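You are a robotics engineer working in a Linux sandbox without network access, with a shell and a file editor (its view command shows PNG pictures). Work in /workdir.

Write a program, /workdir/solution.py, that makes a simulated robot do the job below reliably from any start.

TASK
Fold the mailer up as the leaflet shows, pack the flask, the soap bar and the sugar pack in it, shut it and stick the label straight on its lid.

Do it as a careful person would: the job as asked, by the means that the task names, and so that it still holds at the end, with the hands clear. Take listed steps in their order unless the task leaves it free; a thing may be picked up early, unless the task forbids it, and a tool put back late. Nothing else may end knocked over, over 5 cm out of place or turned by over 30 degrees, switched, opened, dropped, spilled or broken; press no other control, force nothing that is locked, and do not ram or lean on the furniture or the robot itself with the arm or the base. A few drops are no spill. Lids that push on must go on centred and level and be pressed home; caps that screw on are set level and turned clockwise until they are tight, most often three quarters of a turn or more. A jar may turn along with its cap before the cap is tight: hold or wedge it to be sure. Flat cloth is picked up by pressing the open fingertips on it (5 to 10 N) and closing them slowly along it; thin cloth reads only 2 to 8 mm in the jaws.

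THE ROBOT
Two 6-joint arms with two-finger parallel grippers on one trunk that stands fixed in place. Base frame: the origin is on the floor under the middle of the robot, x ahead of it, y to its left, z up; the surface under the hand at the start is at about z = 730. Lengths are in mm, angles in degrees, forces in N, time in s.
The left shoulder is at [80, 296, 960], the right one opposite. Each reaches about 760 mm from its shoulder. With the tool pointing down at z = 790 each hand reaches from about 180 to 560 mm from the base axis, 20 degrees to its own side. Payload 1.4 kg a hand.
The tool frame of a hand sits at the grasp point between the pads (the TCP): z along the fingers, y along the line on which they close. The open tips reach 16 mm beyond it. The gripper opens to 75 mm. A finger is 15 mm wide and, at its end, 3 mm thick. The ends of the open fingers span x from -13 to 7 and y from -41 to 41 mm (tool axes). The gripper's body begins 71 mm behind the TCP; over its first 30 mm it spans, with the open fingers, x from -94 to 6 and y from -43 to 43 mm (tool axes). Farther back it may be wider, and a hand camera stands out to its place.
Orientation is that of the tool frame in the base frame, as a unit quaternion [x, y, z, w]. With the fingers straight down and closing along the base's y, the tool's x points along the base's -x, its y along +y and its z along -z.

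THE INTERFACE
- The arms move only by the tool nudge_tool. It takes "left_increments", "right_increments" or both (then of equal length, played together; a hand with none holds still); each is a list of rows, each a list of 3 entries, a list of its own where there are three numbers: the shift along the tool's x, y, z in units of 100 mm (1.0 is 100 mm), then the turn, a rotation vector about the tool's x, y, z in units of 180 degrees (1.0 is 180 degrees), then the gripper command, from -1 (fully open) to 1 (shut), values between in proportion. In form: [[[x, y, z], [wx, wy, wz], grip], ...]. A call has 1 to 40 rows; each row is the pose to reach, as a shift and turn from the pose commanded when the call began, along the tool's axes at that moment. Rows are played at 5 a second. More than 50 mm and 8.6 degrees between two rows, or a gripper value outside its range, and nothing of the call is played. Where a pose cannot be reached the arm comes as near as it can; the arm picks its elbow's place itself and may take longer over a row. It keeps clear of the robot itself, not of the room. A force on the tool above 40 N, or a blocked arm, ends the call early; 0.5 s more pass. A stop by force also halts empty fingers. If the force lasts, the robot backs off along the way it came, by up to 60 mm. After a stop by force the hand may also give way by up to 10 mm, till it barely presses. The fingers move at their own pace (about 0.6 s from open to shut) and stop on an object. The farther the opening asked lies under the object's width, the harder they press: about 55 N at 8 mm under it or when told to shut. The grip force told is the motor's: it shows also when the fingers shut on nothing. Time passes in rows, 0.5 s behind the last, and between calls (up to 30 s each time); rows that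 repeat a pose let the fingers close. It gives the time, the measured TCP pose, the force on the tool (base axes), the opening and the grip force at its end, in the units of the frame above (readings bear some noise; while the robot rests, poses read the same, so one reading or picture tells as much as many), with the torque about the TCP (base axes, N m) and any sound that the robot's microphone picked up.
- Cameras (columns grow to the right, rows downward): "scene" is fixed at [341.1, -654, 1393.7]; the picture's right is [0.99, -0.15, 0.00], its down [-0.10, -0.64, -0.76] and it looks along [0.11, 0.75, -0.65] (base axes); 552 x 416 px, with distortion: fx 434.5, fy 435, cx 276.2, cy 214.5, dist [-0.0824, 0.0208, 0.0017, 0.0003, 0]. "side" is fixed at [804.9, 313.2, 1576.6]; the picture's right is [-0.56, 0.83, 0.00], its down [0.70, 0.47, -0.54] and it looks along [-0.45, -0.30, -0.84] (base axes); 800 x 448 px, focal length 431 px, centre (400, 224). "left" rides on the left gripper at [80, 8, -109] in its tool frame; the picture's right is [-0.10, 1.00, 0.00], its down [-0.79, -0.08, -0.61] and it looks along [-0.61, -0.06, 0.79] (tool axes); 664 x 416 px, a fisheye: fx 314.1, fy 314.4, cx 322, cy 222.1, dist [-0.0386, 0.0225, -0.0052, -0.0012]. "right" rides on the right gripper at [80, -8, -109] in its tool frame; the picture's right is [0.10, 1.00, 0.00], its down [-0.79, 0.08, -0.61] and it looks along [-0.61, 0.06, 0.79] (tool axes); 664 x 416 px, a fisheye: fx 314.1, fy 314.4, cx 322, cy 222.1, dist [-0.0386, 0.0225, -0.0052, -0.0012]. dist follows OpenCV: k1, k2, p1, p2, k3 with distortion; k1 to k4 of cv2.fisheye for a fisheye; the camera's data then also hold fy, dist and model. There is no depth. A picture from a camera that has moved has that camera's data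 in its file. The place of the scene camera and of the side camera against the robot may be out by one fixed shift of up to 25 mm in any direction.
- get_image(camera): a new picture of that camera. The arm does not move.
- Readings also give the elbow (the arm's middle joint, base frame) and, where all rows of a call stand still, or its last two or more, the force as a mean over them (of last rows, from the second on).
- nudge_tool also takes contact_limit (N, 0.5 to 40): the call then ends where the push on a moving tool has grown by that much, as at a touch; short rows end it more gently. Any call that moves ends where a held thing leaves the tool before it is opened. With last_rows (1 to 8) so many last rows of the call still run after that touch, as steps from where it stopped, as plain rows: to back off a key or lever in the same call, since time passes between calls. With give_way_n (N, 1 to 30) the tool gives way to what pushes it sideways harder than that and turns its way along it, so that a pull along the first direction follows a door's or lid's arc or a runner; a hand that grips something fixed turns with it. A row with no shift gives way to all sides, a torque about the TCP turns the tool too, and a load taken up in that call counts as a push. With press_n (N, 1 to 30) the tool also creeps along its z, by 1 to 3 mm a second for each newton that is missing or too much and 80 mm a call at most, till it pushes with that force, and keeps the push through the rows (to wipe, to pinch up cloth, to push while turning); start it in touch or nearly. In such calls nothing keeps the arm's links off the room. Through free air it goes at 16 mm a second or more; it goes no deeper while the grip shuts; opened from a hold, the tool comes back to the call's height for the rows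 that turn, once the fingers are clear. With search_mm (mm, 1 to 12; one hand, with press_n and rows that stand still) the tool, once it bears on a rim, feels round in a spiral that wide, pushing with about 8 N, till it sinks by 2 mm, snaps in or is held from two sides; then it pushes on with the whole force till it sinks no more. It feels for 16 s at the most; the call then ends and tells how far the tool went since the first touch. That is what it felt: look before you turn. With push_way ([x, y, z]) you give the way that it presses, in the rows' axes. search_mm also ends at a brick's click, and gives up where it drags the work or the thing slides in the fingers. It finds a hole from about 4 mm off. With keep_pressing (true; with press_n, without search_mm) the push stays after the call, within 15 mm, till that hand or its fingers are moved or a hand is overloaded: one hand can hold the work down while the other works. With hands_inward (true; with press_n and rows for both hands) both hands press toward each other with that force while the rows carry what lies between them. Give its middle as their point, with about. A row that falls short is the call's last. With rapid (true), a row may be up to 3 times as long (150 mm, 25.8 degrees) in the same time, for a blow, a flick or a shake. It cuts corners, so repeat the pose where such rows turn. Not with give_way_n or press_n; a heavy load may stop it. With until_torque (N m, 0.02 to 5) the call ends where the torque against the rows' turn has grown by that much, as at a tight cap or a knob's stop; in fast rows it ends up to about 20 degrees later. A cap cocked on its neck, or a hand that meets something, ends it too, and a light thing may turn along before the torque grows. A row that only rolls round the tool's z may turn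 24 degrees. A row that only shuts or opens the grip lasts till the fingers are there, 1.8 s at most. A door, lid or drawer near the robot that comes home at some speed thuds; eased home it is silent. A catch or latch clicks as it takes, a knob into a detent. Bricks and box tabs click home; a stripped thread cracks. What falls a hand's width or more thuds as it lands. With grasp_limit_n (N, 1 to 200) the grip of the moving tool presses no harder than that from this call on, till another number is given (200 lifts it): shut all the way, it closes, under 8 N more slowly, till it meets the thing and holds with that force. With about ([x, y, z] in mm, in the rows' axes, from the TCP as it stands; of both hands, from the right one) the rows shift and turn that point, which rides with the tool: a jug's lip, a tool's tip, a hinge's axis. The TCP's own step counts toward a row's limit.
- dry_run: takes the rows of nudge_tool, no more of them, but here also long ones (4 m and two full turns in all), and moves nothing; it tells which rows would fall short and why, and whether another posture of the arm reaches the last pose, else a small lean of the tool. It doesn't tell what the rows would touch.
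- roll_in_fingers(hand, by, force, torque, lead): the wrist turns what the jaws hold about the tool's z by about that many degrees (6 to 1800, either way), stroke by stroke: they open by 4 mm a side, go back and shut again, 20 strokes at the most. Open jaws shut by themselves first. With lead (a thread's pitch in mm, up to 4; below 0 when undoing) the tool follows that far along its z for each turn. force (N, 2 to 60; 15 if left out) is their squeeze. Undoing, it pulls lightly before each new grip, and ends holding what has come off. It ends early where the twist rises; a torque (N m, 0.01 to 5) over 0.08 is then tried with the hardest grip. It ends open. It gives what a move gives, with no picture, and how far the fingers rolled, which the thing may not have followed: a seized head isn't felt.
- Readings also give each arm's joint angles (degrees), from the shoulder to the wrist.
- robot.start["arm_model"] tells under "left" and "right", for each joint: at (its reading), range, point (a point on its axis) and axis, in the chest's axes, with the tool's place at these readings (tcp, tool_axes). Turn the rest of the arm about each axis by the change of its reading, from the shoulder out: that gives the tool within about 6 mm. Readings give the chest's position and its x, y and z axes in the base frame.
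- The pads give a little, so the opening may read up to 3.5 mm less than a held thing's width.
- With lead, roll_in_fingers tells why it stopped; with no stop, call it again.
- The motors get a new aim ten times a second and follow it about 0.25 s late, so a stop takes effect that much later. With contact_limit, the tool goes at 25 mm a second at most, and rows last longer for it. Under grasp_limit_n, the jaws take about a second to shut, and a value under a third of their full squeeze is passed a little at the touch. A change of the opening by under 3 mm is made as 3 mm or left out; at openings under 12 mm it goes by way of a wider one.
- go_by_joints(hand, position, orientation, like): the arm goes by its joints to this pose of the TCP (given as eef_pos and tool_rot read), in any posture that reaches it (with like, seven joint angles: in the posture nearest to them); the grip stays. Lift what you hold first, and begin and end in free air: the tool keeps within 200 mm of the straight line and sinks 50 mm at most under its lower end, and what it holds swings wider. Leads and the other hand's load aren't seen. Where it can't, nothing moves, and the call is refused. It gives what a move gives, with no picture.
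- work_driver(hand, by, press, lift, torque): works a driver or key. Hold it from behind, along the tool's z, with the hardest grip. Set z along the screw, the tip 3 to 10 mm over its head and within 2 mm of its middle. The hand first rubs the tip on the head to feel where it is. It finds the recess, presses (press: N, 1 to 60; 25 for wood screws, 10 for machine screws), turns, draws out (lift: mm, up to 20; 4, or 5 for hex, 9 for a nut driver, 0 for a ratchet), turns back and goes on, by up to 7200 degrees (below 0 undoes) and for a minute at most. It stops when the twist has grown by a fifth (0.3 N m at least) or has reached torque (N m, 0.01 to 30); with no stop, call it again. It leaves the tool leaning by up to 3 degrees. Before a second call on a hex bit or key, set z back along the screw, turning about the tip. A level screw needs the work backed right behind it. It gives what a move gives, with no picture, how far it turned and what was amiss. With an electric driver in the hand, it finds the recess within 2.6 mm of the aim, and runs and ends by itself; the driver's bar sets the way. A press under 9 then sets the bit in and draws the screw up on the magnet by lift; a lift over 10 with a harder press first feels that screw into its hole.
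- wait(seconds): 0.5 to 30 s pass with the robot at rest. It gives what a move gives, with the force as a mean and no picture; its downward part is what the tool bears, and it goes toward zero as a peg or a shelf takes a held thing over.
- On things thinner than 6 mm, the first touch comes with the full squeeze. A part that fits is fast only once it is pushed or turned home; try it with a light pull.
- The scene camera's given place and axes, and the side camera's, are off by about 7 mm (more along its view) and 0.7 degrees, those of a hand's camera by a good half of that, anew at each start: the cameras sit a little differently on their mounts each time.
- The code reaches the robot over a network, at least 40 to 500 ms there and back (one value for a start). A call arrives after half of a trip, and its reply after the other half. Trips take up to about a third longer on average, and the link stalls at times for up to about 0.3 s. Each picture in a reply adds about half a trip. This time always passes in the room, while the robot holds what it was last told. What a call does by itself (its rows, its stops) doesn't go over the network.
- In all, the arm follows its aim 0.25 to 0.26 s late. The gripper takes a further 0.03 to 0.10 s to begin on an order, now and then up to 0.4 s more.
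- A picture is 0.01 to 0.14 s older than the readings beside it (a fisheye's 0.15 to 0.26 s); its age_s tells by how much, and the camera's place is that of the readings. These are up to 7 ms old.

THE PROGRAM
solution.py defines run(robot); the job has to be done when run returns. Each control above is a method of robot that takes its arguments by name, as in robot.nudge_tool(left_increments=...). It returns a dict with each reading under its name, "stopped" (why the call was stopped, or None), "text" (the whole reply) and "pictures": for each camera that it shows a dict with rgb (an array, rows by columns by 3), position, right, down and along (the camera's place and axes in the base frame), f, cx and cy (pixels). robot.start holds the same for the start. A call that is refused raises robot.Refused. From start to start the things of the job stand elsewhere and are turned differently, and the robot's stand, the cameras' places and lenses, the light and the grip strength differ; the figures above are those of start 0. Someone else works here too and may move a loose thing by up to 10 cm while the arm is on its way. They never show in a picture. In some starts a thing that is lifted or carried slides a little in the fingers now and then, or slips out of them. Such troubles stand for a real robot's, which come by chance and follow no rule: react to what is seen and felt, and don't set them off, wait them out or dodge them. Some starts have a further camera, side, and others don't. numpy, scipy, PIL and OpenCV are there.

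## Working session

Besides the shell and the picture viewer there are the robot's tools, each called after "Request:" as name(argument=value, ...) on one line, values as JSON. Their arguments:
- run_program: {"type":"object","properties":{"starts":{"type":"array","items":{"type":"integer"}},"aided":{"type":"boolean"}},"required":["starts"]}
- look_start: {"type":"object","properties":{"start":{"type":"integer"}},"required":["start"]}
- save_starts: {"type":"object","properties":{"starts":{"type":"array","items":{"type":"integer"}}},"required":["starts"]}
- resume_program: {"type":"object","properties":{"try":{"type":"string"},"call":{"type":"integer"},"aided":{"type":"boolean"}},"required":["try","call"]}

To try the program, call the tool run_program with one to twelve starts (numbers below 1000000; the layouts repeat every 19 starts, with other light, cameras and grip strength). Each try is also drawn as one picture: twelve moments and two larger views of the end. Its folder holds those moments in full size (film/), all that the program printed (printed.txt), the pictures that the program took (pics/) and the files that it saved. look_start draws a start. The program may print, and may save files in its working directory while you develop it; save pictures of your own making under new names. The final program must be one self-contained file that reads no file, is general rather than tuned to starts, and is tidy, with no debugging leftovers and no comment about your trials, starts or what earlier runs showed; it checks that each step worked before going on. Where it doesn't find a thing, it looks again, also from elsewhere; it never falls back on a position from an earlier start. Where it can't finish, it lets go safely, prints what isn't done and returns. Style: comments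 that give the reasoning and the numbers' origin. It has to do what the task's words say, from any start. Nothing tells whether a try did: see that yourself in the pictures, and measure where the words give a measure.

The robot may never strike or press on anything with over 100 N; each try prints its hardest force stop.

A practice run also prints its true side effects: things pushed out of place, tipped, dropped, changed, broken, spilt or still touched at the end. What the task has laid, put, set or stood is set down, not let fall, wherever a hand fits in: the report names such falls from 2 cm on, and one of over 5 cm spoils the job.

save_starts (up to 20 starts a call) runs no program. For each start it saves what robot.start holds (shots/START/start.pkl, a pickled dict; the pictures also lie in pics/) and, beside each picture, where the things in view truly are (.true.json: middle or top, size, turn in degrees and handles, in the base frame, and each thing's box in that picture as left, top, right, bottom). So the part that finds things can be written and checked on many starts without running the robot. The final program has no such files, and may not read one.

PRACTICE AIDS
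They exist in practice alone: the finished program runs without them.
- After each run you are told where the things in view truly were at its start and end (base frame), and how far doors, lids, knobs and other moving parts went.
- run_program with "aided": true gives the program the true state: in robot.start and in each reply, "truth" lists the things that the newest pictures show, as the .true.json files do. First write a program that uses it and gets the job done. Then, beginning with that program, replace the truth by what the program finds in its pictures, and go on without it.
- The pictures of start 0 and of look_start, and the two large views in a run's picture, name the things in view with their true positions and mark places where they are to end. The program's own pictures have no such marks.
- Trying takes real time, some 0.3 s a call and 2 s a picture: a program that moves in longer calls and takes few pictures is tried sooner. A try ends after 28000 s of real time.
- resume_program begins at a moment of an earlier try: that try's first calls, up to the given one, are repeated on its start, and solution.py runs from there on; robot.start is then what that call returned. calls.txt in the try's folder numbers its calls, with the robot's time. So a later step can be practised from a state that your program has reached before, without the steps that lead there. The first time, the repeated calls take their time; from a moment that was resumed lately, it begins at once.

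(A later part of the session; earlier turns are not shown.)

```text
truly, at the start (base frame, mm): mailer middle [293.0, 25.0, 731.0], turned -83.0 degrees; flask middle [424.0, 407.0, 740.0], turned -174.0 degrees; mailer inside top [297.0, 25.0, 733.0], turned -83.0 degrees; soap bar middle [433.0, 320.0, 740.0], turned -9.0 degrees; sugar pack middle [551.0, 390.0, 740.0], turned -122.0 degrees; label middle [458.0, -243.0, 805.0], turned -107.0 degrees; mailer front wall middle [204.0, 14.0, 731.0], turned to 0.0 degrees (shut 90.0, open 0.0); mailer right outer wall middle [309.0, -109.0, 731.0], turned to -0.0 degrees (shut 90.0, open 0.0); mailer right front ear middle [219.0, -111.0, 731.0], turned to -0.0 degrees (shut 90.0, open 0.0); mailer back wall middle [383.0, 35.0, 731.0], turned to -0.0 degrees (shut 90.0, open 0.0); mailer right wall top middle [313.0, -144.0, 731.0], turned to 0.0 degrees (shut 90.0, open 0.0); mailer left front ear middle [190.0, 140.0, 731.0], turned to -0.0 degrees (shut 90.0, open 0.0); mailer left outer wall middle [278.0, 159.0, 731.0], turned to -0.0 degrees (shut 90.0, open 0.0); mailer right back ear middle [396.0, -91.0, 731.0], turned to 0.0 degrees (shut 90.0, open 0.0); mailer right inner wall middle [317.0, -178.0, 731.0], turned to 0.0 degrees (shut 90.0, open 0.0); mailer left back ear middle [367.0, 160.0, 731.0], turned to 0.0 degrees (shut 90.0, open 0.0)
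truly, at the end (base frame, mm): mailer middle [298.0, 25.0, 732.0], turned -83.0 degrees; flask middle [424.0, 407.0, 740.0], turned -174.0 degrees; mailer inside top [302.0, 25.0, 733.0], turned -83.0 degrees; soap bar middle [433.0, 320.0, 740.0], turned -9.0 degrees; sugar pack middle [551.0, 390.0, 740.0], turned -122.0 degrees; label middle [463.0, 36.0, 734.0], turned -80.0 degrees; mailer left inner wall middle [273.0, 228.0, 732.0], turned to 0.0 degrees (shut 90.0, open 0.0); mailer left wall top middle [278.0, 194.0, 732.0], turned to 0.0 degrees (shut 90.0, open 0.0); mailer right inner wall middle [323.0, -178.0, 732.0], turned to -0.0 degrees (shut 90.0, open 0.0); label feeder middle [515.0, -260.0, 767.0], turned -107.0 degrees; mailer left outer wall middle [282.0, 159.0, 732.0], turned to 0.0 degrees (shut 90.0, open 0.0); mailer left back ear middle [371.0, 161.0, 732.0], turned to 0.1 degrees (shut 90.0, open 0.0); mailer right wall top middle [319.0, -144.0, 732.0], turned to -0.0 degrees (shut 90.0, open 0.0); mailer left front ear middle [194.0, 139.0, 732.0], turned to 0.0 degrees (shut 90.0, open 0.0); mailer left lid wing middle [463.0, 161.0, 732.0], turned to 0.0 degrees (shut 90.0, open 0.0); mailer right outer wall middle [315.0, -109.0, 732.0], turned to 0.0 degrees (shut 90.0, open 0.0)
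truly, parts that move: mailer front wall turns from 90 (shut) to 0 (open) degrees: 0 at the start, 0 to 0 on the way, 0 at the end; mailer right outer wall turns from 90 (shut) to 0 (open) degrees: -0 at the start, -0 to -0 on the way, 0 at the end; mailer right front ear turns from 90 (shut) to 0 (open) degrees: -0 at the start, -0 to -0 on the way, -0 at the end; mailer back wall turns from 90 (shut) to 0 (open) degrees: -0 at the start, -0 to -0 on the way, -0 at the end; mailer right wall top turns from 90 (shut) to 0 (open) degrees: 0 at the start, 0 to 0 on the way, -0 at the end; mailer left front ear turns from 90 (shut) to 0 (open) degrees: -0 at the start, -0 to -0 on the way, 0 at the end; mailer left outer wall turns from 90 (shut) to 0 (open) degrees: -0 at the start, -0 to -0 on the way, 0 at the end; mailer right back ear turns from 90 (shut) to 0 (open) degrees: 0 at the start, 0 to 0.1 on the way, 0.1 at the end

start 16: the program ran to its end; ended at 145 s after 61 calls; force stops 0; side effects: none; picture: runs/087_start16/film.png
truly, at the start (base frame, mm): mailer middle [297.0, -54.0, 731.0], turned -94.0 degrees; flask middle [224.0, 393.0, 740.0], turned -83.0 degrees; mailer inside top [301.0, -55.0, 733.0], turned -94.0 degrees; soap bar middle [386.0, 279.0, 740.0], turned -96.0 degrees; sugar pack middle [275.0, 270.0, 740.0], turned 72.0 degrees; label middle [326.0, -383.0, 805.0], turned -118.0 degrees; mailer front wall middle [207.0, -49.0, 731.0], turned to 0.0 degrees (shut 90.0, open 0.0); mailer left inner wall middle [310.0, 149.0, 731.0], turned to 0.0 degrees (shut 90.0, open 0.0); mailer back wall middle [387.0, -60.0, 731.0], turned to -0.0 degrees (shut 90.0, open 0.0); mailer left outer wall middle [305.0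, 80.0, 731.0], turned to -0.0 degrees (shut 90.0, open 0.0); mailer left front ear middle [216.0, 77.0, 731.0], turned to -0.0 degrees (shut 90.0, open 0.0); mailer left wall top middle [308.0, 115.0, 731.0], turned to 0.0 degrees (shut 90.0, open 0.0); mailer right outer wall middle [288.0, -189.0, 731.0], turned to -0.0 degrees (shut 90.0, open 0.0); mailer right front ear middle [200.0, -175.0, 731.0], turned to -0.0 degrees (shut 90.0, open 0.0); mailer left back ear middle [394.0, 66.0, 731.0], turned to 0.0 degrees (shut 90.0, open 0.0); mailer right back ear middle [378.0, -186.0, 731.0], turned to 0.0 degrees (shut 90.0, open 0.0)
truly, at the end (base frame, mm): mailer middle [297.0, -54.0, 731.0], turned -94.0 degrees; flask middle [224.0, 393.0, 740.0], turned -83.0 degrees; mailer inside top [301.0, -55.0, 733.0], turned -94.0 degrees; soap bar middle [386.0, 279.0, 740.0], turned -96.0 degrees; sugar pack middle [275.0, 270.0, 740.0], turned 72.0 degrees; label middle [326.0, -383.0, 805.0], turned -118.0 degrees; label feeder middle [379.0, -411.0, 767.0], turned -118.0 degrees; mailer right inner wall middle [284.0, -258.0, 731.0], turned to 0.0 degrees (shut 90.0, open 0.0); mailer right wall top middle [286.0, -224.0, 731.0], turned to 0.0 degrees (shut 90.0, open 0.0); mailer right outer wall middle [288.0, -189.0, 731.0], turned to -0.0 degrees (shut 90.0, open 0.0); mailer right back ear middle [378.0, -186.0, 731.0], turned to 0.0 degrees (shut 90.0, open 0.0); mailer left inner wall middle [310.0, 149.0, 731.0], turned to 0.0 degrees (shut 90.0, open 0.0); mailer right front ear middle [200.0, -175.0, 731.0], turned to -0.0 degrees (shut 90.0, open 0.0); mailer right lid wing middle [469.0, -181.0, 731.0], turned to 0.0 degrees (shut 90.0, open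 0.0); mailer left wall top middle [308.0, 115.0, 731.0], turned to 0.0 degrees (shut 90.0, open 0.0); mailer left outer wall middle [305.0, 80.0, 731.0], turned to -0.0 degrees (shut 90.0, open 0.0)
truly, parts that move: mailer front wall turns from 90 (shut) to 0 (open) degrees: 0 at the start, 0 to 0 on the way, 0 at the end; mailer left inner wall turns from 90 (shut) to 0 (open) degrees: 0 at the start, 0 to 0 on the way, 0 at the end; mailer back wall turns from 90 (shut) to 0 (open) degrees: -0 at the start, -0 to -0 on the way, -0 at the end; mailer left outer wall turns from 90 (shut) to 0 (open) degrees: -0 at the start, -0 to -0 on the way, -0 at the end; mailer left front ear turns from 90 (shut) to 0 (open) degrees: -0 at the start, -0 to -0 on the way, -0 at the end; mailer left wall top turns from 90 (shut) to 0 (open) degrees: 0 at the start, 0 to 0 on the way, 0 at the end; mailer right outer wall turns from 90 (shut) to 0 (open) degrees: -0 at the start, -0 to -0 on the way, -0 at the end; mailer right front ear turns from 90 (shut) to 0 (open) degrees: -0 at the start, -0 to -0 on the way, -0 at the end

start 17: the program ran to its end; ended at 220 s after 82 calls; force stops 0; side effects: none; picture: runs/087_start17/film.png
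truly, at the start (base frame, mm): mailer middle [272.0, 58.0, 731.0], turned -86.0 degrees; flask middle [428.0, 362.0, 740.0], turned -63.0 degrees; mailer inside top [276.0, 58.0, 733.0], turned -86.0 degrees; soap bar middle [545.0, 387.0, 740.0], turned -166.0 degrees; sugar pack middle [405.0, 496.0, 740.0], turned 137.0 degrees; label middle [462.0, -276.0, 805.0], turned -110.0 degrees; mailer right outer wall middle [282.0, -77.0, 731.0], turned to -0.0 degrees (shut 90.0, open 0.0); mailer front wall middle [182.0, 51.0, 731.0], turned to -0.0 degrees (shut 90.0, open 0.0); mailer back wall middle [362.0, 65.0, 731.0], turned to -0.0 degrees (shut 90.0, open 0.0); mailer right front ear middle [192.0, -75.0, 731.0], turned to -0.0 degrees (shut 90.0, open 0.0); mailer right wall top middle [284.0, -111.0, 731.0], turned to 0.0 degrees (shut 90.0, open 0.0); mailer right back ear middle [370.0, -61.0, 731.0], turned to 0.0 degrees (shut 90.0, open 0.0); mailer right inner wall middle [287.0, -146.0, 731.0], turned to 0.0 degrees (shut 90.0, open 0.0); mailer left inner wall middle [257.0, 262.0, 731.0], turned to 0.0 degrees (shut 90.0, open 0.0); mailer left outer wall middle [262.0, 193.0, 731.0], turned to -0.0 degrees (shut 90.0, open 0.0); mailer left wall top middle [259.0, 227.0, 731.0], turned to 0.0 degrees (shut 90.0, open 0.0)
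truly, at the end (base frame, mm): mailer middle [274.0, 58.0, 732.0], turned -86.0 degrees; flask middle [428.0, 362.0, 740.0], turned -63.0 degrees; mailer inside top [278.0, 58.0, 733.0], turned -86.0 degrees; soap bar middle [545.0, 387.0, 740.0], turned -166.0 degrees; sugar pack middle [405.0, 496.0, 740.0], turned 137.0 degrees; label middle [449.0, 59.0, 733.0], turned -83.0 degrees; mailer left inner wall middle [259.0, 261.0, 732.0], turned to -0.0 degrees (shut 90.0, open 0.0); mailer left wall top middle [261.0, 227.0, 732.0], turned to -0.0 degrees (shut 90.0, open 0.0); mailer left outer wall middle [264.0, 192.0, 732.0], turned to 0.0 degrees (shut 90.0, open 0.0); label feeder middle [518.0, -297.0, 767.0], turned -110.0 degrees; mailer left back ear middle [354.0, 190.0, 732.0], turned to 0.0 degrees (shut 90.0, open 0.0); mailer right inner wall middle [289.0, -146.0, 732.0], turned to -0.0 degrees (shut 90.0, open 0.0); mailer left lid wing middle [445.0, 186.0, 732.0], turned to 0.0 degrees (shut 90.0, open 0.0); mailer left front ear middle [176.0, 177.0, 731.0], turned to 0.0 degrees (shut 90.0, open 0.0); mailer right wall top middle [286.0, -112.0, 732.0], turned to -0.0 degrees (shut 90.0, open 0.0); mailer right outer wall middle [284.0, -77.0, 732.0], turned to 0.0 degrees (shut 90.0, open 0.0)
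truly, parts that move: mailer right outer wall turns from 90 (shut) to 0 (open) degrees: -0 at the start, -0 to -0 on the way, 0 at the end; mailer front wall turns from 90 (shut) to 0 (open) degrees: -0 at the start, -0 to -0 on the way, -0 at the end; mailer back wall turns from 90 (shut) to 0 (open) degrees: -0 at the start, -0 to -0 on the way, -0 at the end; mailer right front ear turns from 90 (shut) to 0 (open) degrees: -0 at the start, -0 to -0 on the way, -0 at the end; mailer right wall top turns from 90 (shut) to 0 (open) degrees: 0 at the start, 0 to 0 on the way, -0 at the end; mailer right back ear turns from 90 (shut) to 0 (open) degrees: 0 at the start, 0 to 0 on the way, 0 at the end; mailer right inner wall turns from 90 (shut) to 0 (open) degrees: 0 at the start, 0 to 0 on the way, -0 at the end; mailer left inner wall turns from 90 (shut) to 0 (open) degrees: 0 at the start, 0 to 0 on the way, -0 at the end
```

```bash
cd /workdir && export OMP_NUM_THREADS=1; sed -i "s/'DONE 18'/'DONE (18|1) '/; s/if n<=k\[0\]\[0\]/if n<=k[-1][0]/; s/if i>n+4/if i>n+3/" /tmp/lb.py; sed -i "s/{t.get('tilt')}\"/{t.get('tilt')} y{t['yaw']-L0['yaw']:.0f}\"/" /tmp/lb.py; python3 /tmp/lb.py 87 | sed 's/\. / /g; s/\.\]/]/g; s/  */ /g' | cut -c1-260; for s in 0 2 3 5 6 7 8 12 13 14 16 17; do echo $s $(grep -E "LABEL|FAIL" runs/087_start$s/log.txt); done
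```

```text
87:0 [58] label 0 50 15 1 [ 491 -295 805] y-98 0.77 [-0 -3 -3]
 |[ -2 -31 15] w37.1 L[-0 0 0]0 y0 |[ -2 -25 6] w37.1 L[-0 0 0]0 y0 |[ -4 -23 -6] w37.1 L[-0 0 0]0 y0 |[ -5 -10 6] w0.2 L[-0 0 5]3 y0 |[ -2 -24 40] w0.2 L[ 4 -16 34]24 y-1 |[-3 -5 77] w0.2 L[ 2 3 68]33 y0 |[-232 -36 1] w0.2 L[-223 -30 -7]45 y-29
87:2 [58] label 0 23 15 1 [ 368 -313 805] y-117 0.83 [-3 -0 -0]
 |[-2 -7 8] w72.0 L[0 0 0]0 y0 |[-2 -5 -5] w72.0 L[0 0 0]0 y0 |[ -6 -10 12] w0.0 L[-1 3 9]12 y0 |[ -4 -28 39] w0.0 L[ 1 -21 24]68 y0 |[-3 -7 75] w0.0 L[ 0 0 60]68 y0 |[-358 -71 3] w0.0 L[-353 -63 -8]51 y-12
87:3 [58] label 0 50 15 1 [ 549 -324 805] y-121 0.81 [ 2 -1 1]
 |[ -3 -24 8] w36.9 L[0 0 0]0 y0 |[ -2 -23 -6] w36.9 L[0 0 0]0 y0 |[-4 -8 9] w0.3 L[1 2 9]25 y0 |[ -6 -26 37] w0.3 L[ -2 -19 30]39 y0 |[-5 -7 72] w0.3 L[-4 -1 66]41 y0 |[-239 -282 -0] w0.3 L[-237 -277 -7]50 y35
87:5 [58] label 0 35 0 1 [ 388 -403 805] y-102 0.70 [-4 -2 1]
 |[ 0 -16 6] w49.0 L[-0 0 0]0 y0 |[ 2 -14 -6] w49.0 L[-0 0 0]0 y0 |[ 0 -6 11] w0.2 L[ 1 3 11]21 y0 |[ -0 -24 39] w0.2 L[ 1 -16 34]38 y0 |[ 0 -5 74] w0.2 L[ 0 3 69]37 y0 |[-282 -4 -2] w0.2 L[-277 5 -5]28 y-7
87:6 [58] label 0 23 0 1 [ 301 -401 805] y-102 0.79 [1 1 0]
 |[-0 -5 6] w71.9 L[ 0 0 -0]0 y0 |[ 0 -4 -7] w71.9 L[ 0 0 -0]0 y0 |[ 0 -8 11] w0.3 L[-0 2 9]13 y0 |[ -0 -23 39] w0.3 L[ -1 -18 26]68 y0 |[ 0 -6 69] w0.3 L[-1 -0 56]69 y1 |[-334 118 2] w0.3 L[-335 128 -8]47 y4
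87:7 [58] label 0 23 0 1 [ 304 -356 805] y-110 0.76 [-3 1 -1]
 
87:8 [58] label 0 35 0 1 [ 375 -287 805] y-125 0.76 [2 1 1]
 |[ 0 -17 6] w49.0 L[0 0 0]0 y0 |[ -2 -15 -7] w49.0 L[0 0 0]0 y0 |[-4 -7 8] w0.2 L[ 1 4 12]5 y0 |[ -4 -25 37] w0.2 L[ 1 -13 41]6 y0 |[-4 -6 72] w0.2 L[-1 4 76]7 y1 |[-170 -106 -2] w0.2 L[-170 -95 0]11 y25
87:13 [58] label 0 28 0 0.7 [ 279 -311 805] y-106 0.82 [-0 -2 0]
 |[ 1 -13 7] w59.9 L[0 0 0]0 y0 |[ -1 -12 -6] w59.9 L[0 0 0]0 y0 |[-3 -5 13] w0.0 L[-0 7 7]0 y-4 |[ -2 -28 38] w0.0 L[-1 -2 0]0 y-4 |[ 0 -9 71] w0.0 L[-1 -2 0]0 y-4 |[-252 74 -0] w0.0 L[-1 -2 0]0 y-4
87:14 [58] label 180 35 -30 -0.2 [ 458 -243 805] y-107 0.81 [ 3 2 -4]
 |[ -6 -18 8] w49.1 L[-0 0 0]0 y0 |[ -6 -17 -4] w49.1 L[-0 0 0]0 y0 |[-6 -8 11] w0.4 L[-1 5 9]15 y1 |[ -4 -25 41] w0.4 L[ 1 -13 34]27 y0 |[-6 -6 77] w0.4 L[-1 5 71]27 y0 |[-265 -94 2] w0.4 L[-265 -82 -6]32 y24
87:16 [58] label 0 23 0 1 [ 326 -383 805] y-118 0.78 [ 4 1 -1]
 
87:17 [58] label 0 50 15 1.0 [ 462 -276 805] y-110 0.80 [ 1 3 -4]
 |[ -3 -26 5] w36.3 L[-0 -0 -0]0 y0 |[ -5 -25 -3] w36.3 L[-0 -0 -0]0 y0 |[ -5 -13 7] w0.0 L[ 1 -2 6]2 y0 |[ -6 -28 39] w0.0 L[ -0 -19 28]42 y0 |[ -8 -10 75] w0.0 L[-5 -2 65]43 y1 |[-308 -152 6] w0.0 L[-308 -145 -5]51 y25
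0 [82] LABEL [ 15. 160. 2.] -1 0
2 [81] LABEL [ 10. 167. 2.] -1 0
3 [81] LABEL [ 14. 153. 1.] -19 0
5 [81] LABEL [ 18. 158. 2.] 0 0
6 [81] LABEL [ 17. 161. 2.] 0 0
7 [60] FAIL the label is no longer where it was [60] LABEL [301. 35. 74.] -12 0
8 [81] LABEL [ 11. 168. 2.] 0 0
12 [58] FAIL no hand can get at the label [58] LABEL [349. 224. 74.] 8 0
13 [84] FAIL the label is not to be seen on the lid [84] LABEL [270. 110. 73.] 4 0
14 [81] LABEL [ 9. 165. 2.] 3 0
16 [60] FAIL the label is no longer where it was [60] LABEL [326. 52. 74.] -24 0
17 [81] LABEL [ 11. 175. 1.] 3 0
```

```bash
cd /workdir && export OMP_NUM_THREADS=1; grep -n get_image runs/087_start8/calls.txt | tail -5 | cut -c1-80; python3 /tmp/lp.py 87:7:60 87:13:60 87:8:69 87:6:68 87:5:68 87:3:68 2>&1 | tail -1
```

```text
58:58 150.4 s get_image
60:60 155.3 s get_image
68:68 175.2 s get_image
80:80 206.3 s get_image
81:81 206.7 s get_image
AssertionError: ('87:8:69', [68])
```

```bash
cd /workdir && export OMP_NUM_THREADS=1; python3 /tmp/lp.py 87:7:60 87:13:60 87:8:68 87:6:68 87:5:68 87:3:68 2>&1 | tail -1
```

```text
(no output)
```

View /workdir/v/a.png

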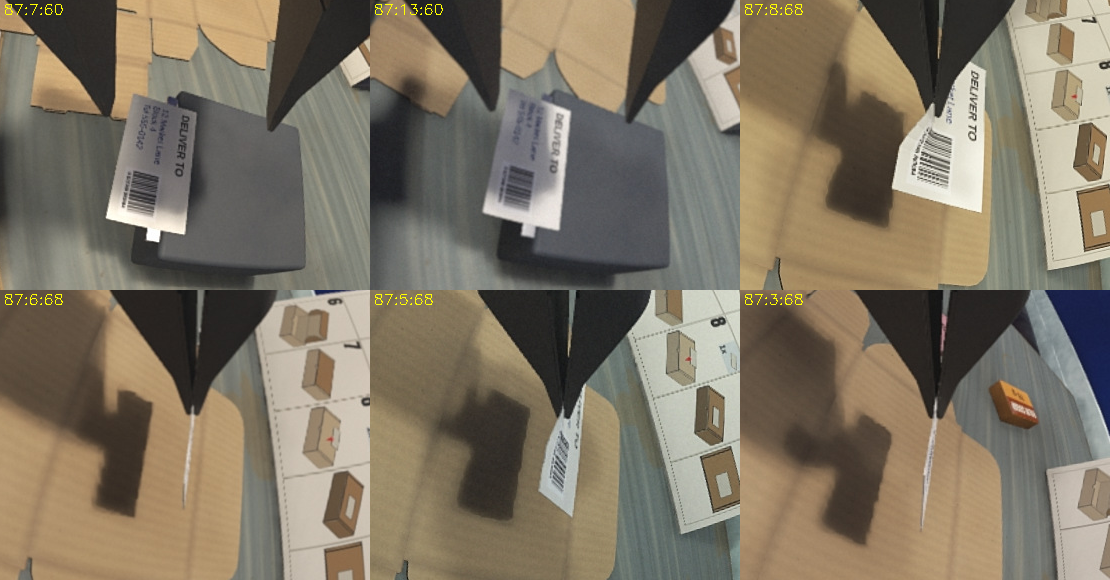

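```bash
cd /workdir && export OMP_NUM_THREADS=1; sed -n 47,117p src/find.py; grep -n "^def " tools/lib.py
```

```text
def tones(colour, ground):
    """Two hues and the brightness, against the ground's. They level off, so that glare and shade change little."""
    red, green, blue = np.moveaxis(np.log((colour + 15.0) / np.add(ground, 15)), -1, 0)
    return np.float32(np.stack([np.tanh(4 * (red - green)), np.tanh(2.5 * (blue - green)), 0.7 * np.tanh(1.5 * green)], -1))


def paint(looks, slope, step, ground):
    """A thing as it shows in the plane of its top, seen along rays of this slope (x and y by z). Also gives the first pixel's place."""
    patches = [(np.add(rect, np.repeat(slope * depth * t, 2)), 0.7 * np.array(colour)) for t in np.linspace(1, 0.2, 5)
               for rect, colour, depth in looks if depth] + [look[:2] for look in looks]
    rects = np.array([rect for rect, _ in patches])
    xs, ys = [np.arange(rects[:, k].min() - 10, rects[:, k + 1].max() + 10, step) for k in (0, 2)]
    drawing = np.full((len(xs), len(ys), 3), ground, float)
    for (a, b, c, d), colour in patches:
        share = np.outer(*[np.clip(np.minimum(v - low, high - v) / step + 0.5, 0, 1) for v, low, high in ((xs, a, b), (ys, c, d))])
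        drawing += share[..., None] * (colour - drawing)
    return drawing, np.array([xs[0], ys[0], 0])


def match(picture, looks, T, reach, step, turns, ground=WOOD):
    """Lay a thing's looks over the picture, in the plane of pose T: up to `reach` from T and at these turns.
    Returns the best correlation and the pose that gives it."""
    eye = apply(inv(T), picture.T[:3, 3])
    slope = eye / max(eye[2] + looks[0][2], np.hypot(*eye[:2]) / 1.5)
    drawing, corner = paint(looks, np.zeros(2), step, ground)
    half = int((reach + np.linalg.norm(corner[:2] + step * np.array(drawing.shape[:2])) + looks[0][2] * np.hypot(*slope[:2])) / step)
    span = np.arange(-half, half + 1) * step
    grid = plane(T, span, span)
    colours, seen = picture.sample(grid, cv2.blur(picture.colour, (3, 3)))
    colours[~seen | (picture.sample(grid, picture.covered)[0] > 0)] = ground
    view, best = tones(cv2.GaussianBlur(colours, None, 1.5 / step), ground), (0, T)
    for turn in turns:
        drawing, corner = paint(looks, (slope @ rot('z', turn))[:2], step, ground)
        template = tones(cv2.GaussianBlur(drawing, None, 1.5 / step), ground)
        turned = cv2.warpAffine(view, cv2.getRotationMatrix2D((half, half), -turn, 1), view.shape[:2], borderMode=cv2.BORDER_REPLICATE)
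        contrast = cv2.matchTemplate(turned, template, cv2.TM_CCOEFF) / np.sum((template - template.mean((0, 1))) ** 2)
        scores = cv2.matchTemplate(turned, template, cv2.TM_CCOEFF_NORMED) * np.clip(contrast / 0.6, 0, 1)
        xs, ys = span[:scores.shape[0]] - corner[0], span[:scores.shape[1]] - corner[1]
        i, j = np.unravel_index(np.argmax(scores - (np.hypot(xs[:, None], ys) > reach)), scores.shape)
        if scores[i, j] > best[0]:
            best = scores[i, j], T @ pose(R=rot('z', turn)) @ pose([xs[i], ys[j], 0])
    return best


def find(picture, looks, T, reach, ground=WOOD):
    """As match, at all turns, from coarse to fine."""
    every = np.arange(0.0, 360, 10)
    for stage in ((reach, 4, every), (25, 3, every), (8, 1.5, np.arange(-9, 9.1, 1.5)), (3, 1, np.arange(-2, 2.1, 0.5))):
        score, T = match(picture, looks, T, *stage, ground)
    return score, T


def square_up(picture, T):
    """Refine the label's pose by its four edges: there the blue falls off, whatever it lies on."""
    x, y, nx, ny = np.array([(x, 23 * s, 0, s) for x in range(-36, 37, 6) for s in (1, -1)]
                            + [(42.5 * s, y, s, 0) for y in range(-18, 19, 6) for s in (1, -1)]).T[..., None]
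    offsets = np.arange(-4, 6, 0.25)
    for _ in range(2):
        lines = np.stack(np.broadcast_arrays(x + nx * offsets, y + ny * offsets, 0), -1)
        blue = picture.sample(apply(T, lines), picture.colour)[0][..., 2]
        found = offsets[gaussian_filter1d(blue, 3, axis=1, order=1).argmin(1)]
        effects = np.c_[nx, ny, np.radians(x * ny - y * nx), np.ones(len(x))]       # of shift, turn and size
        fit = least_squares(lambda v: effects @ v - found, np.zeros(4), loss='soft_l1', f_scale=0.3).x
        T = T @ pose([*fit[:2], 0], rot('z', fit[2]))
    return T


def find_anywhere(pictures, name, middles):
    """Search each picture widely round these places, and take the find on which the pictures agree best:
    whatever else looks alike does not lie at the thing's height, and so seems to move between them."""
5:def _load(*names):
10:def log(run):
18:def save(im,name='a'): cv2.imwrite(f'/workdir/v/{name}.png',np.ascontiguousarray(im[...,::-1] if im.ndim==3 else im))
19:def sheet(ims,n):
24:def bot_from(run,mark):
31:def set_state(b,ex):
35:def up(b):
39:def why(b,hand,T,opening=0,beside=None,card=None,tip=None):
46:def nearest(b,hand,T,opening,angles=None,n=3):
53:def states(run):
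68:def force(b,hand,told,q,point=TIP):
71:def stiffness(b,hand,q,point=TIP):
73:def truths(run):
80:def gains_of(run):
87:def looks(run,need='P'):
98:def overlay(p,tr,mask=True):
105:def small(im,k=0.62): return cv2.resize(im,None,fx=k,fy=k,interpolation=cv2.INTER_AREA)
106:def layout(n):
111:def tpose(t): return pose([*t['centre'][:2],TABLE],rot('z',t['yaw']))
```

```bash
cd /workdir && export OMP_NUM_THREADS=1; sed -n 80,97p tools/lib.py; cat > /tmp/vf.py <<'E'
import sys; sys.path.insert(0,'/workdir/tools')
from lib import *
for s in (7,16,13,6,2,8,5):
    run=f'87:{s}'; b=up(bot_from(run,'end')); L=log(run); nm,kw,r,ex=L[60]; assert nm=='get_image'
    S=states(run); set_state(b,S[59][1]); b.read(S[59][2])
    p=b.picture('right',r['pictures']['right']); T0=b.things['label'].T
    o=[]
    for sh in ([0,0,0],[25,0,0],[0,25,0],[0,-25,0],[60,0,0],[0,60,0],[0,-60,0]):
        T1=T0@pose(sh); sc,T=match(p,LOOKS['label'],T1,30,2,np.arange(-16,16.1,4)); o.append(f'{sc:.2f}/{gap(T,T1)[0]:.0f},{gap(T,T1)[1]:.0f}')
    print(s,*o, untwist(inv(T0)@square_up(p,T0)).round(1)[[0,1,5]])
E
python3 /tmp/vf.py
```

```text
def gains_of(run):
    n=folder(run).split('start')[-1]
    if n not in _G:
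        st=pickle.load(open(f'/workdir/shots/{n}/start.pkl','rb')); _G[n]={}
        m=[t for t in json.load(open(glob.glob(f'/workdir/shots/{n}/pics/*scene.true.json')[0]))['things'] if t['name']=='mailer'][0]
        for c in ('scene','left','right'): _G[n][c]=white_balance(Picture(c,st['pictures'][c]),card_points(pose([*m['centre'][:2],TABLE],rot('z',m['yaw'])),{}))
    return _G[n]
def looks(run,need='P'):
    """(call, bot set to that moment, picture, extras, truth) for each picture of a run"""
    L=log(run); b=up(bot_from(run,'end')); b.gains=getattr(b,'gains',None) or gains_of(run); TT=truths(run); w={}
    n0=int(open(folder(run)+'/solution.py').read().split('\nN0 = ')[-1].split('\n')[0])
    for i,(nm,kw,r,ex) in enumerate(L):
        for h in HANDS: w[h]=r.get(h+'_grip_width',w.get(h))
        if nm=='get_image' and need in ex:
            set_state(b,ex)
            for h in HANDS: b.arms[h].width=w[h]
            if 'P' in ex: b.tracker.P=ex['P'].copy(); b.tracker.x=ex['x0'].copy()
            yield n0+i,b,b.picture(kw['camera'],r['pictures'][kw['camera']]),ex,TT[i]
7 0.22/2,4 0.25/20,4 0.21/27,4 0.22/23,4 0.14/29,16 0.01/30,8 0.15/30,8 [ 0.4  0.7 -0.2]
16 0.17/11,12 0.20/22,4 0.17/29,4 0.17/18,8 0.09/28,16 0.00/0,0 0.14/30,12 [ 0.1 -1.6 -0.1]
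13 0.50/5,0 0.54/26,0 0.50/20,0 0.48/29,0 0.12/29,4 0.19/30,4 0.06/30,8 [-2.6  3.6  0.1]
6 0.35/1,0 0.39/24,0 0.36/25,0 0.34/25,0 0.09/29,16 0.03/30,8 0.07/30,4 [-0.9  0.1 -0. ]
2 0.56/2,0 0.63/28,0 0.57/27,4 0.54/23,0 0.15/29,16 0.03/29,12 0.31/29,4 [-1.   0.3  0. ]
8 0.60/2,0 0.66/24,0 0.58/25,0 0.59/25,0 0.21/30,12 0.13/30,4 0.07/30,8 [ 0.8  0.  -0.3]
5 0.74/2,0 0.74/26,0 0.73/24,0 0.69/27,0 0.17/29,8 0.11/30,0 0.07/30,8 [-0.3  0.3  0.3]
```

```bash
cd /workdir && export OMP_NUM_THREADS=1; cat > /tmp/lb2.py <<'E'
import sys,re; sys.path.insert(0,'/workdir/tools')
from fast import *
def f(run):
    R=Run(run); n,l=lines(run,r'\] label \d')[-1]; s=f'{run} {l}\n'; R.ref(n); grip=[float(x) for x in l.split()[2:5]]
    for i in range(n+11,n+22):
        if i not in R.S or R.S[i][3]!='nudge_tool' or R.hand(i)!='right': continue
        w=R.width(i,'right'); T=R.pose(i,'right'); t=R.TT[i-R.n0]['label']; m=R.TT[i-R.n0]['mailer']; lo=Packer.lower_tip(grip,w); z=np.array([12,160,3]) if run[:2]=='87' else np.array([12,1,64])
        s+=f"  {i} w{w:.0f} lo{(apply(T,lo)-z).round()} up{(apply(T,lo*[1,-1,1])-z).round()} L{(apply(inv(tpose(m)),t['centre'])-z).round()} t{t.get('tilt')} y{wrap(t['yaw']-m['yaw']):.0f}\n"
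    return s
each(f,sys.argv[1:])
E
python3 /tmp/lb2.py 87:3 87:17 87:6 | sed 's/\. / /g; s/\.\]/]/g; s/  */ /g'
```

```text
87:3 [58] label 0 50 15 1
 69 w0 lo[ 2 -5 51] up[ 2 -5 51] L[-1 -2 47] t50 y0
 70 w0 lo[-1 -5 39] up[-1 -4 40] L[-2 -1 34] t50 y0
 71 w0 lo[-0 -4 23] up[-0 -4 23] L[-3 -0 18] t50 y0
 72 w0 lo[ 2 -11 9] up[ 2 -11 9] L[ 1 -3 11] t43 y-1
 73 w22 lo[ 3 -13 2] up[ 3 4 17] L[-0 -7 8] t9 y-4
 74 w22 lo[ 4 -13 4] up[ 4 10 1] L[ 6 -6 11] t21 y-19
 75 w22 lo[ 2 -14 3] up[ 2 8 -0] L[ 6 -6 10] t18 y-20
 76 w56 lo[ -0 -46 7] up[-1 10 -0] L[ 2 -8 2] t8 y-19
 77 w56 lo[ 2 -46 7] up[ 2 10 0] L[ 2 -8 1] t3 y-19
 78 w56 lo[ 1 -51 29] up[ 0 4 43] L[ 2 -7 0] t0 y-19
 79 w75 lo[14 37 54] up[ 23 -37 54] L[ 2 -7 0] t0 y-19

87:17 [58] label 0 50 15 1.0
 69 w0 lo[ 2 -6 57] up[ 2 -6 57] L[-3 -1 50] t51 y1
 70 w0 lo[-1 -3 45] up[-1 -3 45] L[-5 3 37] t50 y1
 71 w0 lo[-1 -4 24] up[-1 -4 24] L[-5 4 17] t47 y0
 72 w0 lo[ 2 -10 4] up[ 2 -10 4] L[-1 1 7] t8 y0
 73 w22 lo[ 1 -13 2] up[ 1 4 16] L[-3 -0 6] t13 y0
 74 w22 lo[ 2 -11 5] up[ 2 11 2] L[-2 14 0] t0 y3
 75 w22 lo[ 2 -13 1] up[ 2 9 -2] L[-2 14 0] t0 y3
 76 w56 lo[ 1 -46 6] up[ 1 9 -1] L[-2 15 0] t0 y3
 77 w56 lo[ 4 -45 6] up[ 4 10 -1] L[-2 15 0] t0 y3
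 78 w56 lo[ 1 -49 27] up[ 1 5 41] L[-1 15 0] t0 y3
 79 w75 lo[-37 -11 82] up[ 38 -17 81] L[-1 15 0] t0 y3

87:6 [58] label 0 23 0 1
 69 w0 lo[ 1 -8 55] up[ 1 -7 55] L[-2 2 45] t48 y1
 70 w0 lo[-1 -5 41] up[-1 -5 42] L[-5 4 32] t46 y1
 71 w0 lo[ 3 -9 18] up[ 3 -9 18] L[ 1 2 13] t29 y1
 72 w0 lo[ 3 -14 3] up[ 3 -13 3] L[3 0 6] t1 y1
 73 w22 lo[ 6 -13 2] up[ 7 3 18] L[4 1 4] t0 y0
 74 w22 lo[ 7 -14 4] up[8 8 1] L[4 1 8] t0 y0
 75 w22 lo[ 6 -17 1] up[ 6 5 -2] L[ 5 -0 7] t0 y0
 76 w56 lo[ 3 -50 7] up[ 4 6 -1] L[ 5 -0 1] t0 y0
 77 w56 lo[ 5 -51 8] up[6 4 0] L[ 5 -0 1] t0 y0
 78 w56 lo[ 9 -53 27] up[10 1 41] L[5 1 1] t0 y0
 79 w75 lo[19 39 53] up[ 41 -33 53] L[5 1 1] t0 y0
```

```bash
cd /workdir && export OMP_NUM_THREADS=1; cat > /tmp/e6.py <<'E'
import sys; sys.path.insert(0,'/workdir/tools')
from ed import *
sub('pack',"((0, 0), (180, 0), (0, 15), (180, -30), (180, -44))","((0, 0), (180, 0), (180, -30), (180, -44))")
sub('pack',"(-2 - 10 * sin(lean), 10 * cos(lean), 0)","(-8, 5.5, 0)")
sub('pack',"""        self.go(hand, self.laying_pose(grip, 0, 3, 22), opening=[22], speed=4, hold=4)
""","""        for opening in (0, 22):
            self.go(hand, self.laying_pose(grip, 0, 3, opening), opening=[opening], push=-2.5 * UP, speed=4, hold=4)
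""")
sub('pack','''        """Make sure that a thing is still there, now that the hand has come to it."""
        thing = self.things[name]
        score, T = match(self.picture(hand), LOOKS[name], thing.T, 30, 2, np.arange(-16, 16.1, 4))
        self.check(score > 0.25 and near(T, thing.T, 14, 10), f'the {name} is no longer where it was')
''','''        """Make sure that a thing is still there, now that the hand has come to it. If it was missed
        at this very place before and has been found there again, it is the hand's shadow that hides it."""
        thing, missed = self.things[name], self.missed
        score, T = match(self.picture(hand), LOOKS[name], thing.T, 30, 2, np.arange(-16, 16.1, 4))
        if score < 0.2 or not near(T, thing.T, 14, 10):
            self.missed = thing.T
            self.check(near(missed, thing.T, 8, 6), f'the {name} is no longer where it was')
''')
sub('pack',"""    lifted = None       # the item that was picked up last
""","""    lifted = None       # the item that was picked up last
    missed = np.eye(4)  # where a thing was last looked for in vain
""")
E
python3 /tmp/e6.py; sed -i 's/RESCUE = True/RESCUE = False/' exp/all.py; cat exp/all.py; python3 tools/build.py all && tools/mocks.sh 13 15 11 6 8 9 10 7 && N=5 tools/mocksum.sh 13 15 11 6 8 9 10 7; for n in 13 15 11 6 8 9 10 7; do grep -E "\] label [0-9]" /tmp/mock/$n.txt | tail -1; done
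```

```text
RESCUE = False
CAP = 3300
def experiment(d): whole(d)
== 13 mock ok, calls 793, 59 s slides 0
[352] site 383 -67 -84 c1.3
== 15 mock ok, calls 856, 75 s slides 0
[403] site 395 62 -93 c1.2
== 11 mock ok, calls 831, 62 s slides 0
[378] site 370 16 -88 c1.2
== 6 mock ok, calls 771, 50 s slides 0
[343] site 374 -78 -90 c1.2
== 8 mock ok, calls 492, 436 s slides 8
[416] site 406 150 -91 c12.6
[434] Trouble with raising the back wall and rolling the left side: no hand can get at a free place for the soap bar
[492] GIVEN UP 11
== 9 mock ok, calls 861, 93 s slides 0
[385] site 403 102 -88 c1.3
== 10 mock ok, calls 782, 55 s slides 0
[328] site 398 13 -85 c1.2
== 7 mock ok, calls 770, 59 s slides 0
[352] site 381 -53 -86 c1.2
[715] label 0 23 0 0.6
[779] label 180 23 -30 0.5
[753] label 0 23 0 0.7
[694] label 0 23 0 1
[783] label 0 42 0 0.8
[704] label 0 50 0 1
[692] label 0 28 0 0.5
```

```bash
cd /workdir && export OMP_NUM_THREADS=1; sed -n '/DONE 10 /,$p' /tmp/mock/8.txt | cut -c1-120 | head -12; sed -n 24,38p tools/lib.py; grep -n "def restore" -A10 src/dev.py; grep -n "def state" -A8 src/dev.py; ls /tmp/mock/8 | head -20
```

```text
[416] DONE 10 crease_end 6s
[416] site 406 150 -91 c12.6
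[419] soap bar left 225 0 1
[432] ee place for the sugar pack [550.7 379.9] 1
[434] Trouble with raising the back wall and rolling the left side: no hand can get at a free place for the soap bar
[444] site 406 150 -91 c12.6
[447] ee place for the sugar pack [550.7 379.9] 0.7
[449] Trouble with raising the back wall and rolling the left side: no hand can get at a free place for the soap bar
[459] site 406 150 -91 c12.6
[462] ee place for the sugar pack [551.6 427.6] 1
[464] Trouble with raising the back wall and rolling the left side: no hand can get at a free place for the soap bar
[474] site 406 150 -91 c12.6
def bot_from(run,mark):
    def build(o):
        if isinstance(o,tuple) and len(o)==3 and isinstance(o[0],str) and o[0]=='OBJ':
            x=object.__new__(globals()[o[1]]); x.__dict__.update({k:build(v) for k,v in o[2].items()}); return x
        if isinstance(o,dict): return {k:build(v) for k,v in o.items()}
        return o
    b=build(pickle.load(open(folder(run)+f'/mark_{mark}.pkl','rb'))[1]); b.tracker.arms=b.arms; return b
def set_state(b,ex):
    b.tracker.x=ex['x'].copy()
    for h in HANDS:
        a=b.arms[h]; a.q=ex[h]['q']; a.way=ex[h]['way']; a.errors=ex['x'][b.tracker.block[h]]
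def up(b):
    b.__class__=globals().get('Packer',Folder); b.things=getattr(b,'things',{})
    for a in b.arms.values(): a.straight=a.chain(STRAIGHT); a.load=np.zeros((0,3)); a.push=getattr(a,'push',np.zeros(6))
    return b
47:    def restore(s):
48-        def build(o):
49-            if isinstance(o, tuple) and len(o) == 3 and isinstance(o[0], str) and o[0] == 'OBJ':
50-                x = object.__new__(globals()[o[1]]); x.__dict__.update({k: build(v) for k, v in o[2].items()}); return x
51-            if isinstance(o, dict): return {k: build(v) for k, v in o.items()}
52-            return o
53-        b = build(pickle.loads(zlib.decompress(base64.b64decode(STATE)))[1]); b.tracker.arms = b.arms; b.robot = s; s.bot = b; b.reply = s.start
54-        return b
55-    def save(s):
56-        def small(r):
57-            if not r.get('pictures'): return r
36:    def state(s):
37-        b = s.bot
38-        def plain(o):
39-            if type(o).__module__ == Bot.__module__ and not isinstance(o, (Dev, Picture)):
40-                return ('OBJ', type(o).__name__, {k: plain(v) for k, v in o.__dict__.items() if k not in ('robot', 'reply', 'bot') and not (isinstance(o, Tracker) and k == 'arms')})
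41-            if isinstance(o, dict): return {k: plain(v) for k, v in o.items()}
42-            if isinstance(o, (Picture, Dev)): return None
43-            return o
44-        return pickle.dumps((s.n, plain(b)))
log.txt
mark_0.pkl
mark_1.pkl
mark_10.pkl
mark_11.pkl
mark_12.pkl
mark_13.pkl
mark_14.pkl
mark_15.pkl
mark_16.pkl
mark_17.pkl
mark_18.pkl
mark_19.pkl
mark_2.pkl
mark_20.pkl
mark_3.pkl
mark_4.pkl
mark_5.pkl
mark_6.pkl
mark_7.pkl
```

```bash
cd /workdir && export OMP_NUM_THREADS=1; cat > tools/notes.py <<'E'
"""notes.py MOCKDIR|RUN MARK x,y,yaw ... : what a stage's rehearsal finds short at these sites (or 'best')"""
import sys,inspect; sys.path.insert(0,'/workdir/tools')
import lib
from lib import *
if sys.argv[1][0]=='/': lib.folder=lambda r:r
b=bot_from(sys.argv[1],sys.argv[2]); st=STAGES[int(sys.argv[2])+1]
print(st[1],b.tracker.M[:2,3].round(),round(yaw(b.tracker.M)),{k:(*v.T[:2,3].round().astype(int).tolist(),round(yaw(v.T))) for k,v in b.things.items()})
note=Rehearsal.note; out=[]
def noted(s,score):
    if score<0.3 and s.limit==1e9: out.append(f"{'<'.join([f.function for f in inspect.stack()[1:] if f.function not in('go','travel','creep','approach')][:2])}:{score:.1f}")
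    note(s,score)
Rehearsal.note=noted
for a in sys.argv[3:]:
    if a=='best': S=b.best_site(*st[1:])
    else: x,y,t=map(float,a.split(',')); S=pose([x,y,b.tracker.M[2,3]],rot('z',t))
    out.clear(); r=Rehearsal(b,1e9); getattr(r,st[1])(S,*st[2:]); print(S[:2,3].round(),round(yaw(S)),round(r.want,1),*out)
E
python3 tools/notes.py /tmp/mock/8 10 406,150,-91 381,-25,-90 385,20,-90 390,60,-90
```

```text
fold_body [306.  70.] -88 {'flask': (308, 381, 160), 'soap bar': (557, 323, -138), 'sugar pack': (452, 344, 125), 'label': (375, -287, -125), 'leaflet': (612, -50, -90)}
[406. 150.] -91 12.6 shift<fold_body:0.1 choose<raise_back:0.1 choose<raise_back:-0.8 let_go<raise_back:-0.8 choose<hold_back_ear:-0.1
[381. -25.] -90 30.2 choose<raise_back:-0.4 raise_back<fold_body:-0.3 choose<raise_back:-1.1 let_go<raise_back:0.1 let_go<raise_back:-1.8 choose<hold_back_ear:-0.1 press_tabs<seat:0.2 press_tabs<seat:0.2
[385.  20.] -90 29.0 choose<raise_back:-0.1 raise_back<fold_body:-0.1 choose<raise_back:-1.2 let_go<raise_back:-2.0 choose<hold_back_ear:-0.1 press_tabs<seat:0.3 press_tabs<seat:0.3
[390.  60.] -90 22.8 choose<raise_back:0.1 raise_back<fold_body:0.1 choose<raise_back:-1.2 let_go<raise_back:-1.4 choose<hold_back_ear:-0.1
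```

```bash
cd /workdir && export OMP_NUM_THREADS=1; cat > /tmp/e7.py <<'E'
import sys; sys.path.insert(0,'/workdir/tools')
from ed import *
sub('fold','''so the hands take turns. The holder stays."""''','''so the hands take turns. The holder stays.
        The blank moves on to its site as the rising lid makes room."""''')
sub('fold','''                T = place(slant, ear, start)
                return self.rate(hand, [(T @ pose([0, 0, -65]), 30), (T, 30), (place(slant, ear, end), 3)],
                                 self.posture(other(hand)), [self.card(), self.card(), self.card({'back': end})])
''','''                first, last = place(slant, ear, start), site @ inv(self.tracker.M) @ place(slant, ear, end)
                return self.rate(hand, [(first @ pose([0, 0, -65]), 30), (first, 30), (last, 3)],
                                 self.posture(other(hand)), [self.card(), self.card(), self.card({'back': end}, site)])
''')
sub('fold','''            goal = site if hand == holder else M
            self.go(hand, *[between(M, goal, t) @''','''            self.go(hand, *[between(M, site, t ** 2) @''')
sub('fold','''            self.tracker.put(goal)
''','''            self.tracker.put(site)
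''')
E
python3 /tmp/e7.py; python3 tools/build.py all;  python3 tools/notes.py /tmp/mock/8 10 best 381,-25,-90 385,20,-90; python3 tools/notes.py /tmp/mock/9 10 best; sed -i 's/score<0.3/score<0.45/' tools/notes.py; python3 tools/notes.py /tmp/mock/6 10 best
```

```text
fold_body [306.  70.] -88 {'flask': (308, 381, 160), 'soap bar': (557, 323, -138), 'sugar pack': (452, 344, 125), 'label': (375, -287, -125), 'leaflet': (612, -50, -90)}
[396.  30.] -88 1.2 choose<raise_back:0.1 choose<raise_back:-0.1 choose<hold_back_ear:-0.1
[381. -25.] -90 1.6 choose<raise_back:0.1 choose<raise_back:-0.1 choose<hold_back_ear:-0.1 press_tabs<seat:0.2 press_tabs<seat:0.2
[385.  20.] -90 1.3 choose<raise_back:0.1 choose<raise_back:-0.1 choose<hold_back_ear:-0.1 press_tabs<seat:0.3 press_tabs<seat:0.3
fold_body [313. 152.] -88 {'flask': (220, 512, 95), 'soap bar': (527, 393, 125), 'sugar pack': (399, 474, -50), 'label': (378, -180, -91), 'leaflet': (625, 152, -90)}
[383.  82.] -94 1.2 choose<raise_back:0.1 choose<raise_back:-0.1 choose<hold_back_ear:-0.1
fold_body [324. -68.] -90 {'flask': (465, 206, -18), 'soap bar': (653, 300, 170), 'sugar pack': (236, 383, 83), 'label': (301, -401, -102), 'leaflet': (670, -68, -90)}
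[374. -78.] -90 1.2 choose<raise_back:0.1 choose<raise_back:-0.1 choose<hold_back_ear:-0.1
```

```bash
cd /workdir && export OMP_NUM_THREADS=1; tools/mocks.sh 8 17 && N=5 tools/mocksum.sh 8 17; cat tools/ov.sh
```

```text
== 8 mock ok, calls 868, 90 s slides 0
[416] site 396 30 -88 c1.2
== 17 mock ok, calls 761, 59 s slides 0
[326] site 382 38 -98 c1.2
#!/bin/bash
# overview of a run
cd /workdir/runs; for d in $(ls -d $(printf %03d $1)_start* | sort -t t -k3 -n); do echo "== $d last $(grep DONE $d/log.txt | tail -1 | cut -c1-40)"; grep -E "Trouble|RESCUE|GIVEN|heard|Error" $d/log.txt | sed -E 's/Trouble with (.{14})[^:]*/T \1/; s/ODD \[.*heard: /heard /' | cut -c1-${W:-130} | awk '{k=$0; sub(/^\[[0-9]*\] /,"",k)} /heard/ || !s[k]++' | awk '/RESCUE/{r=r" "$1$3; next} {print} END{if(r) print "RESCUE" r}'; done
```

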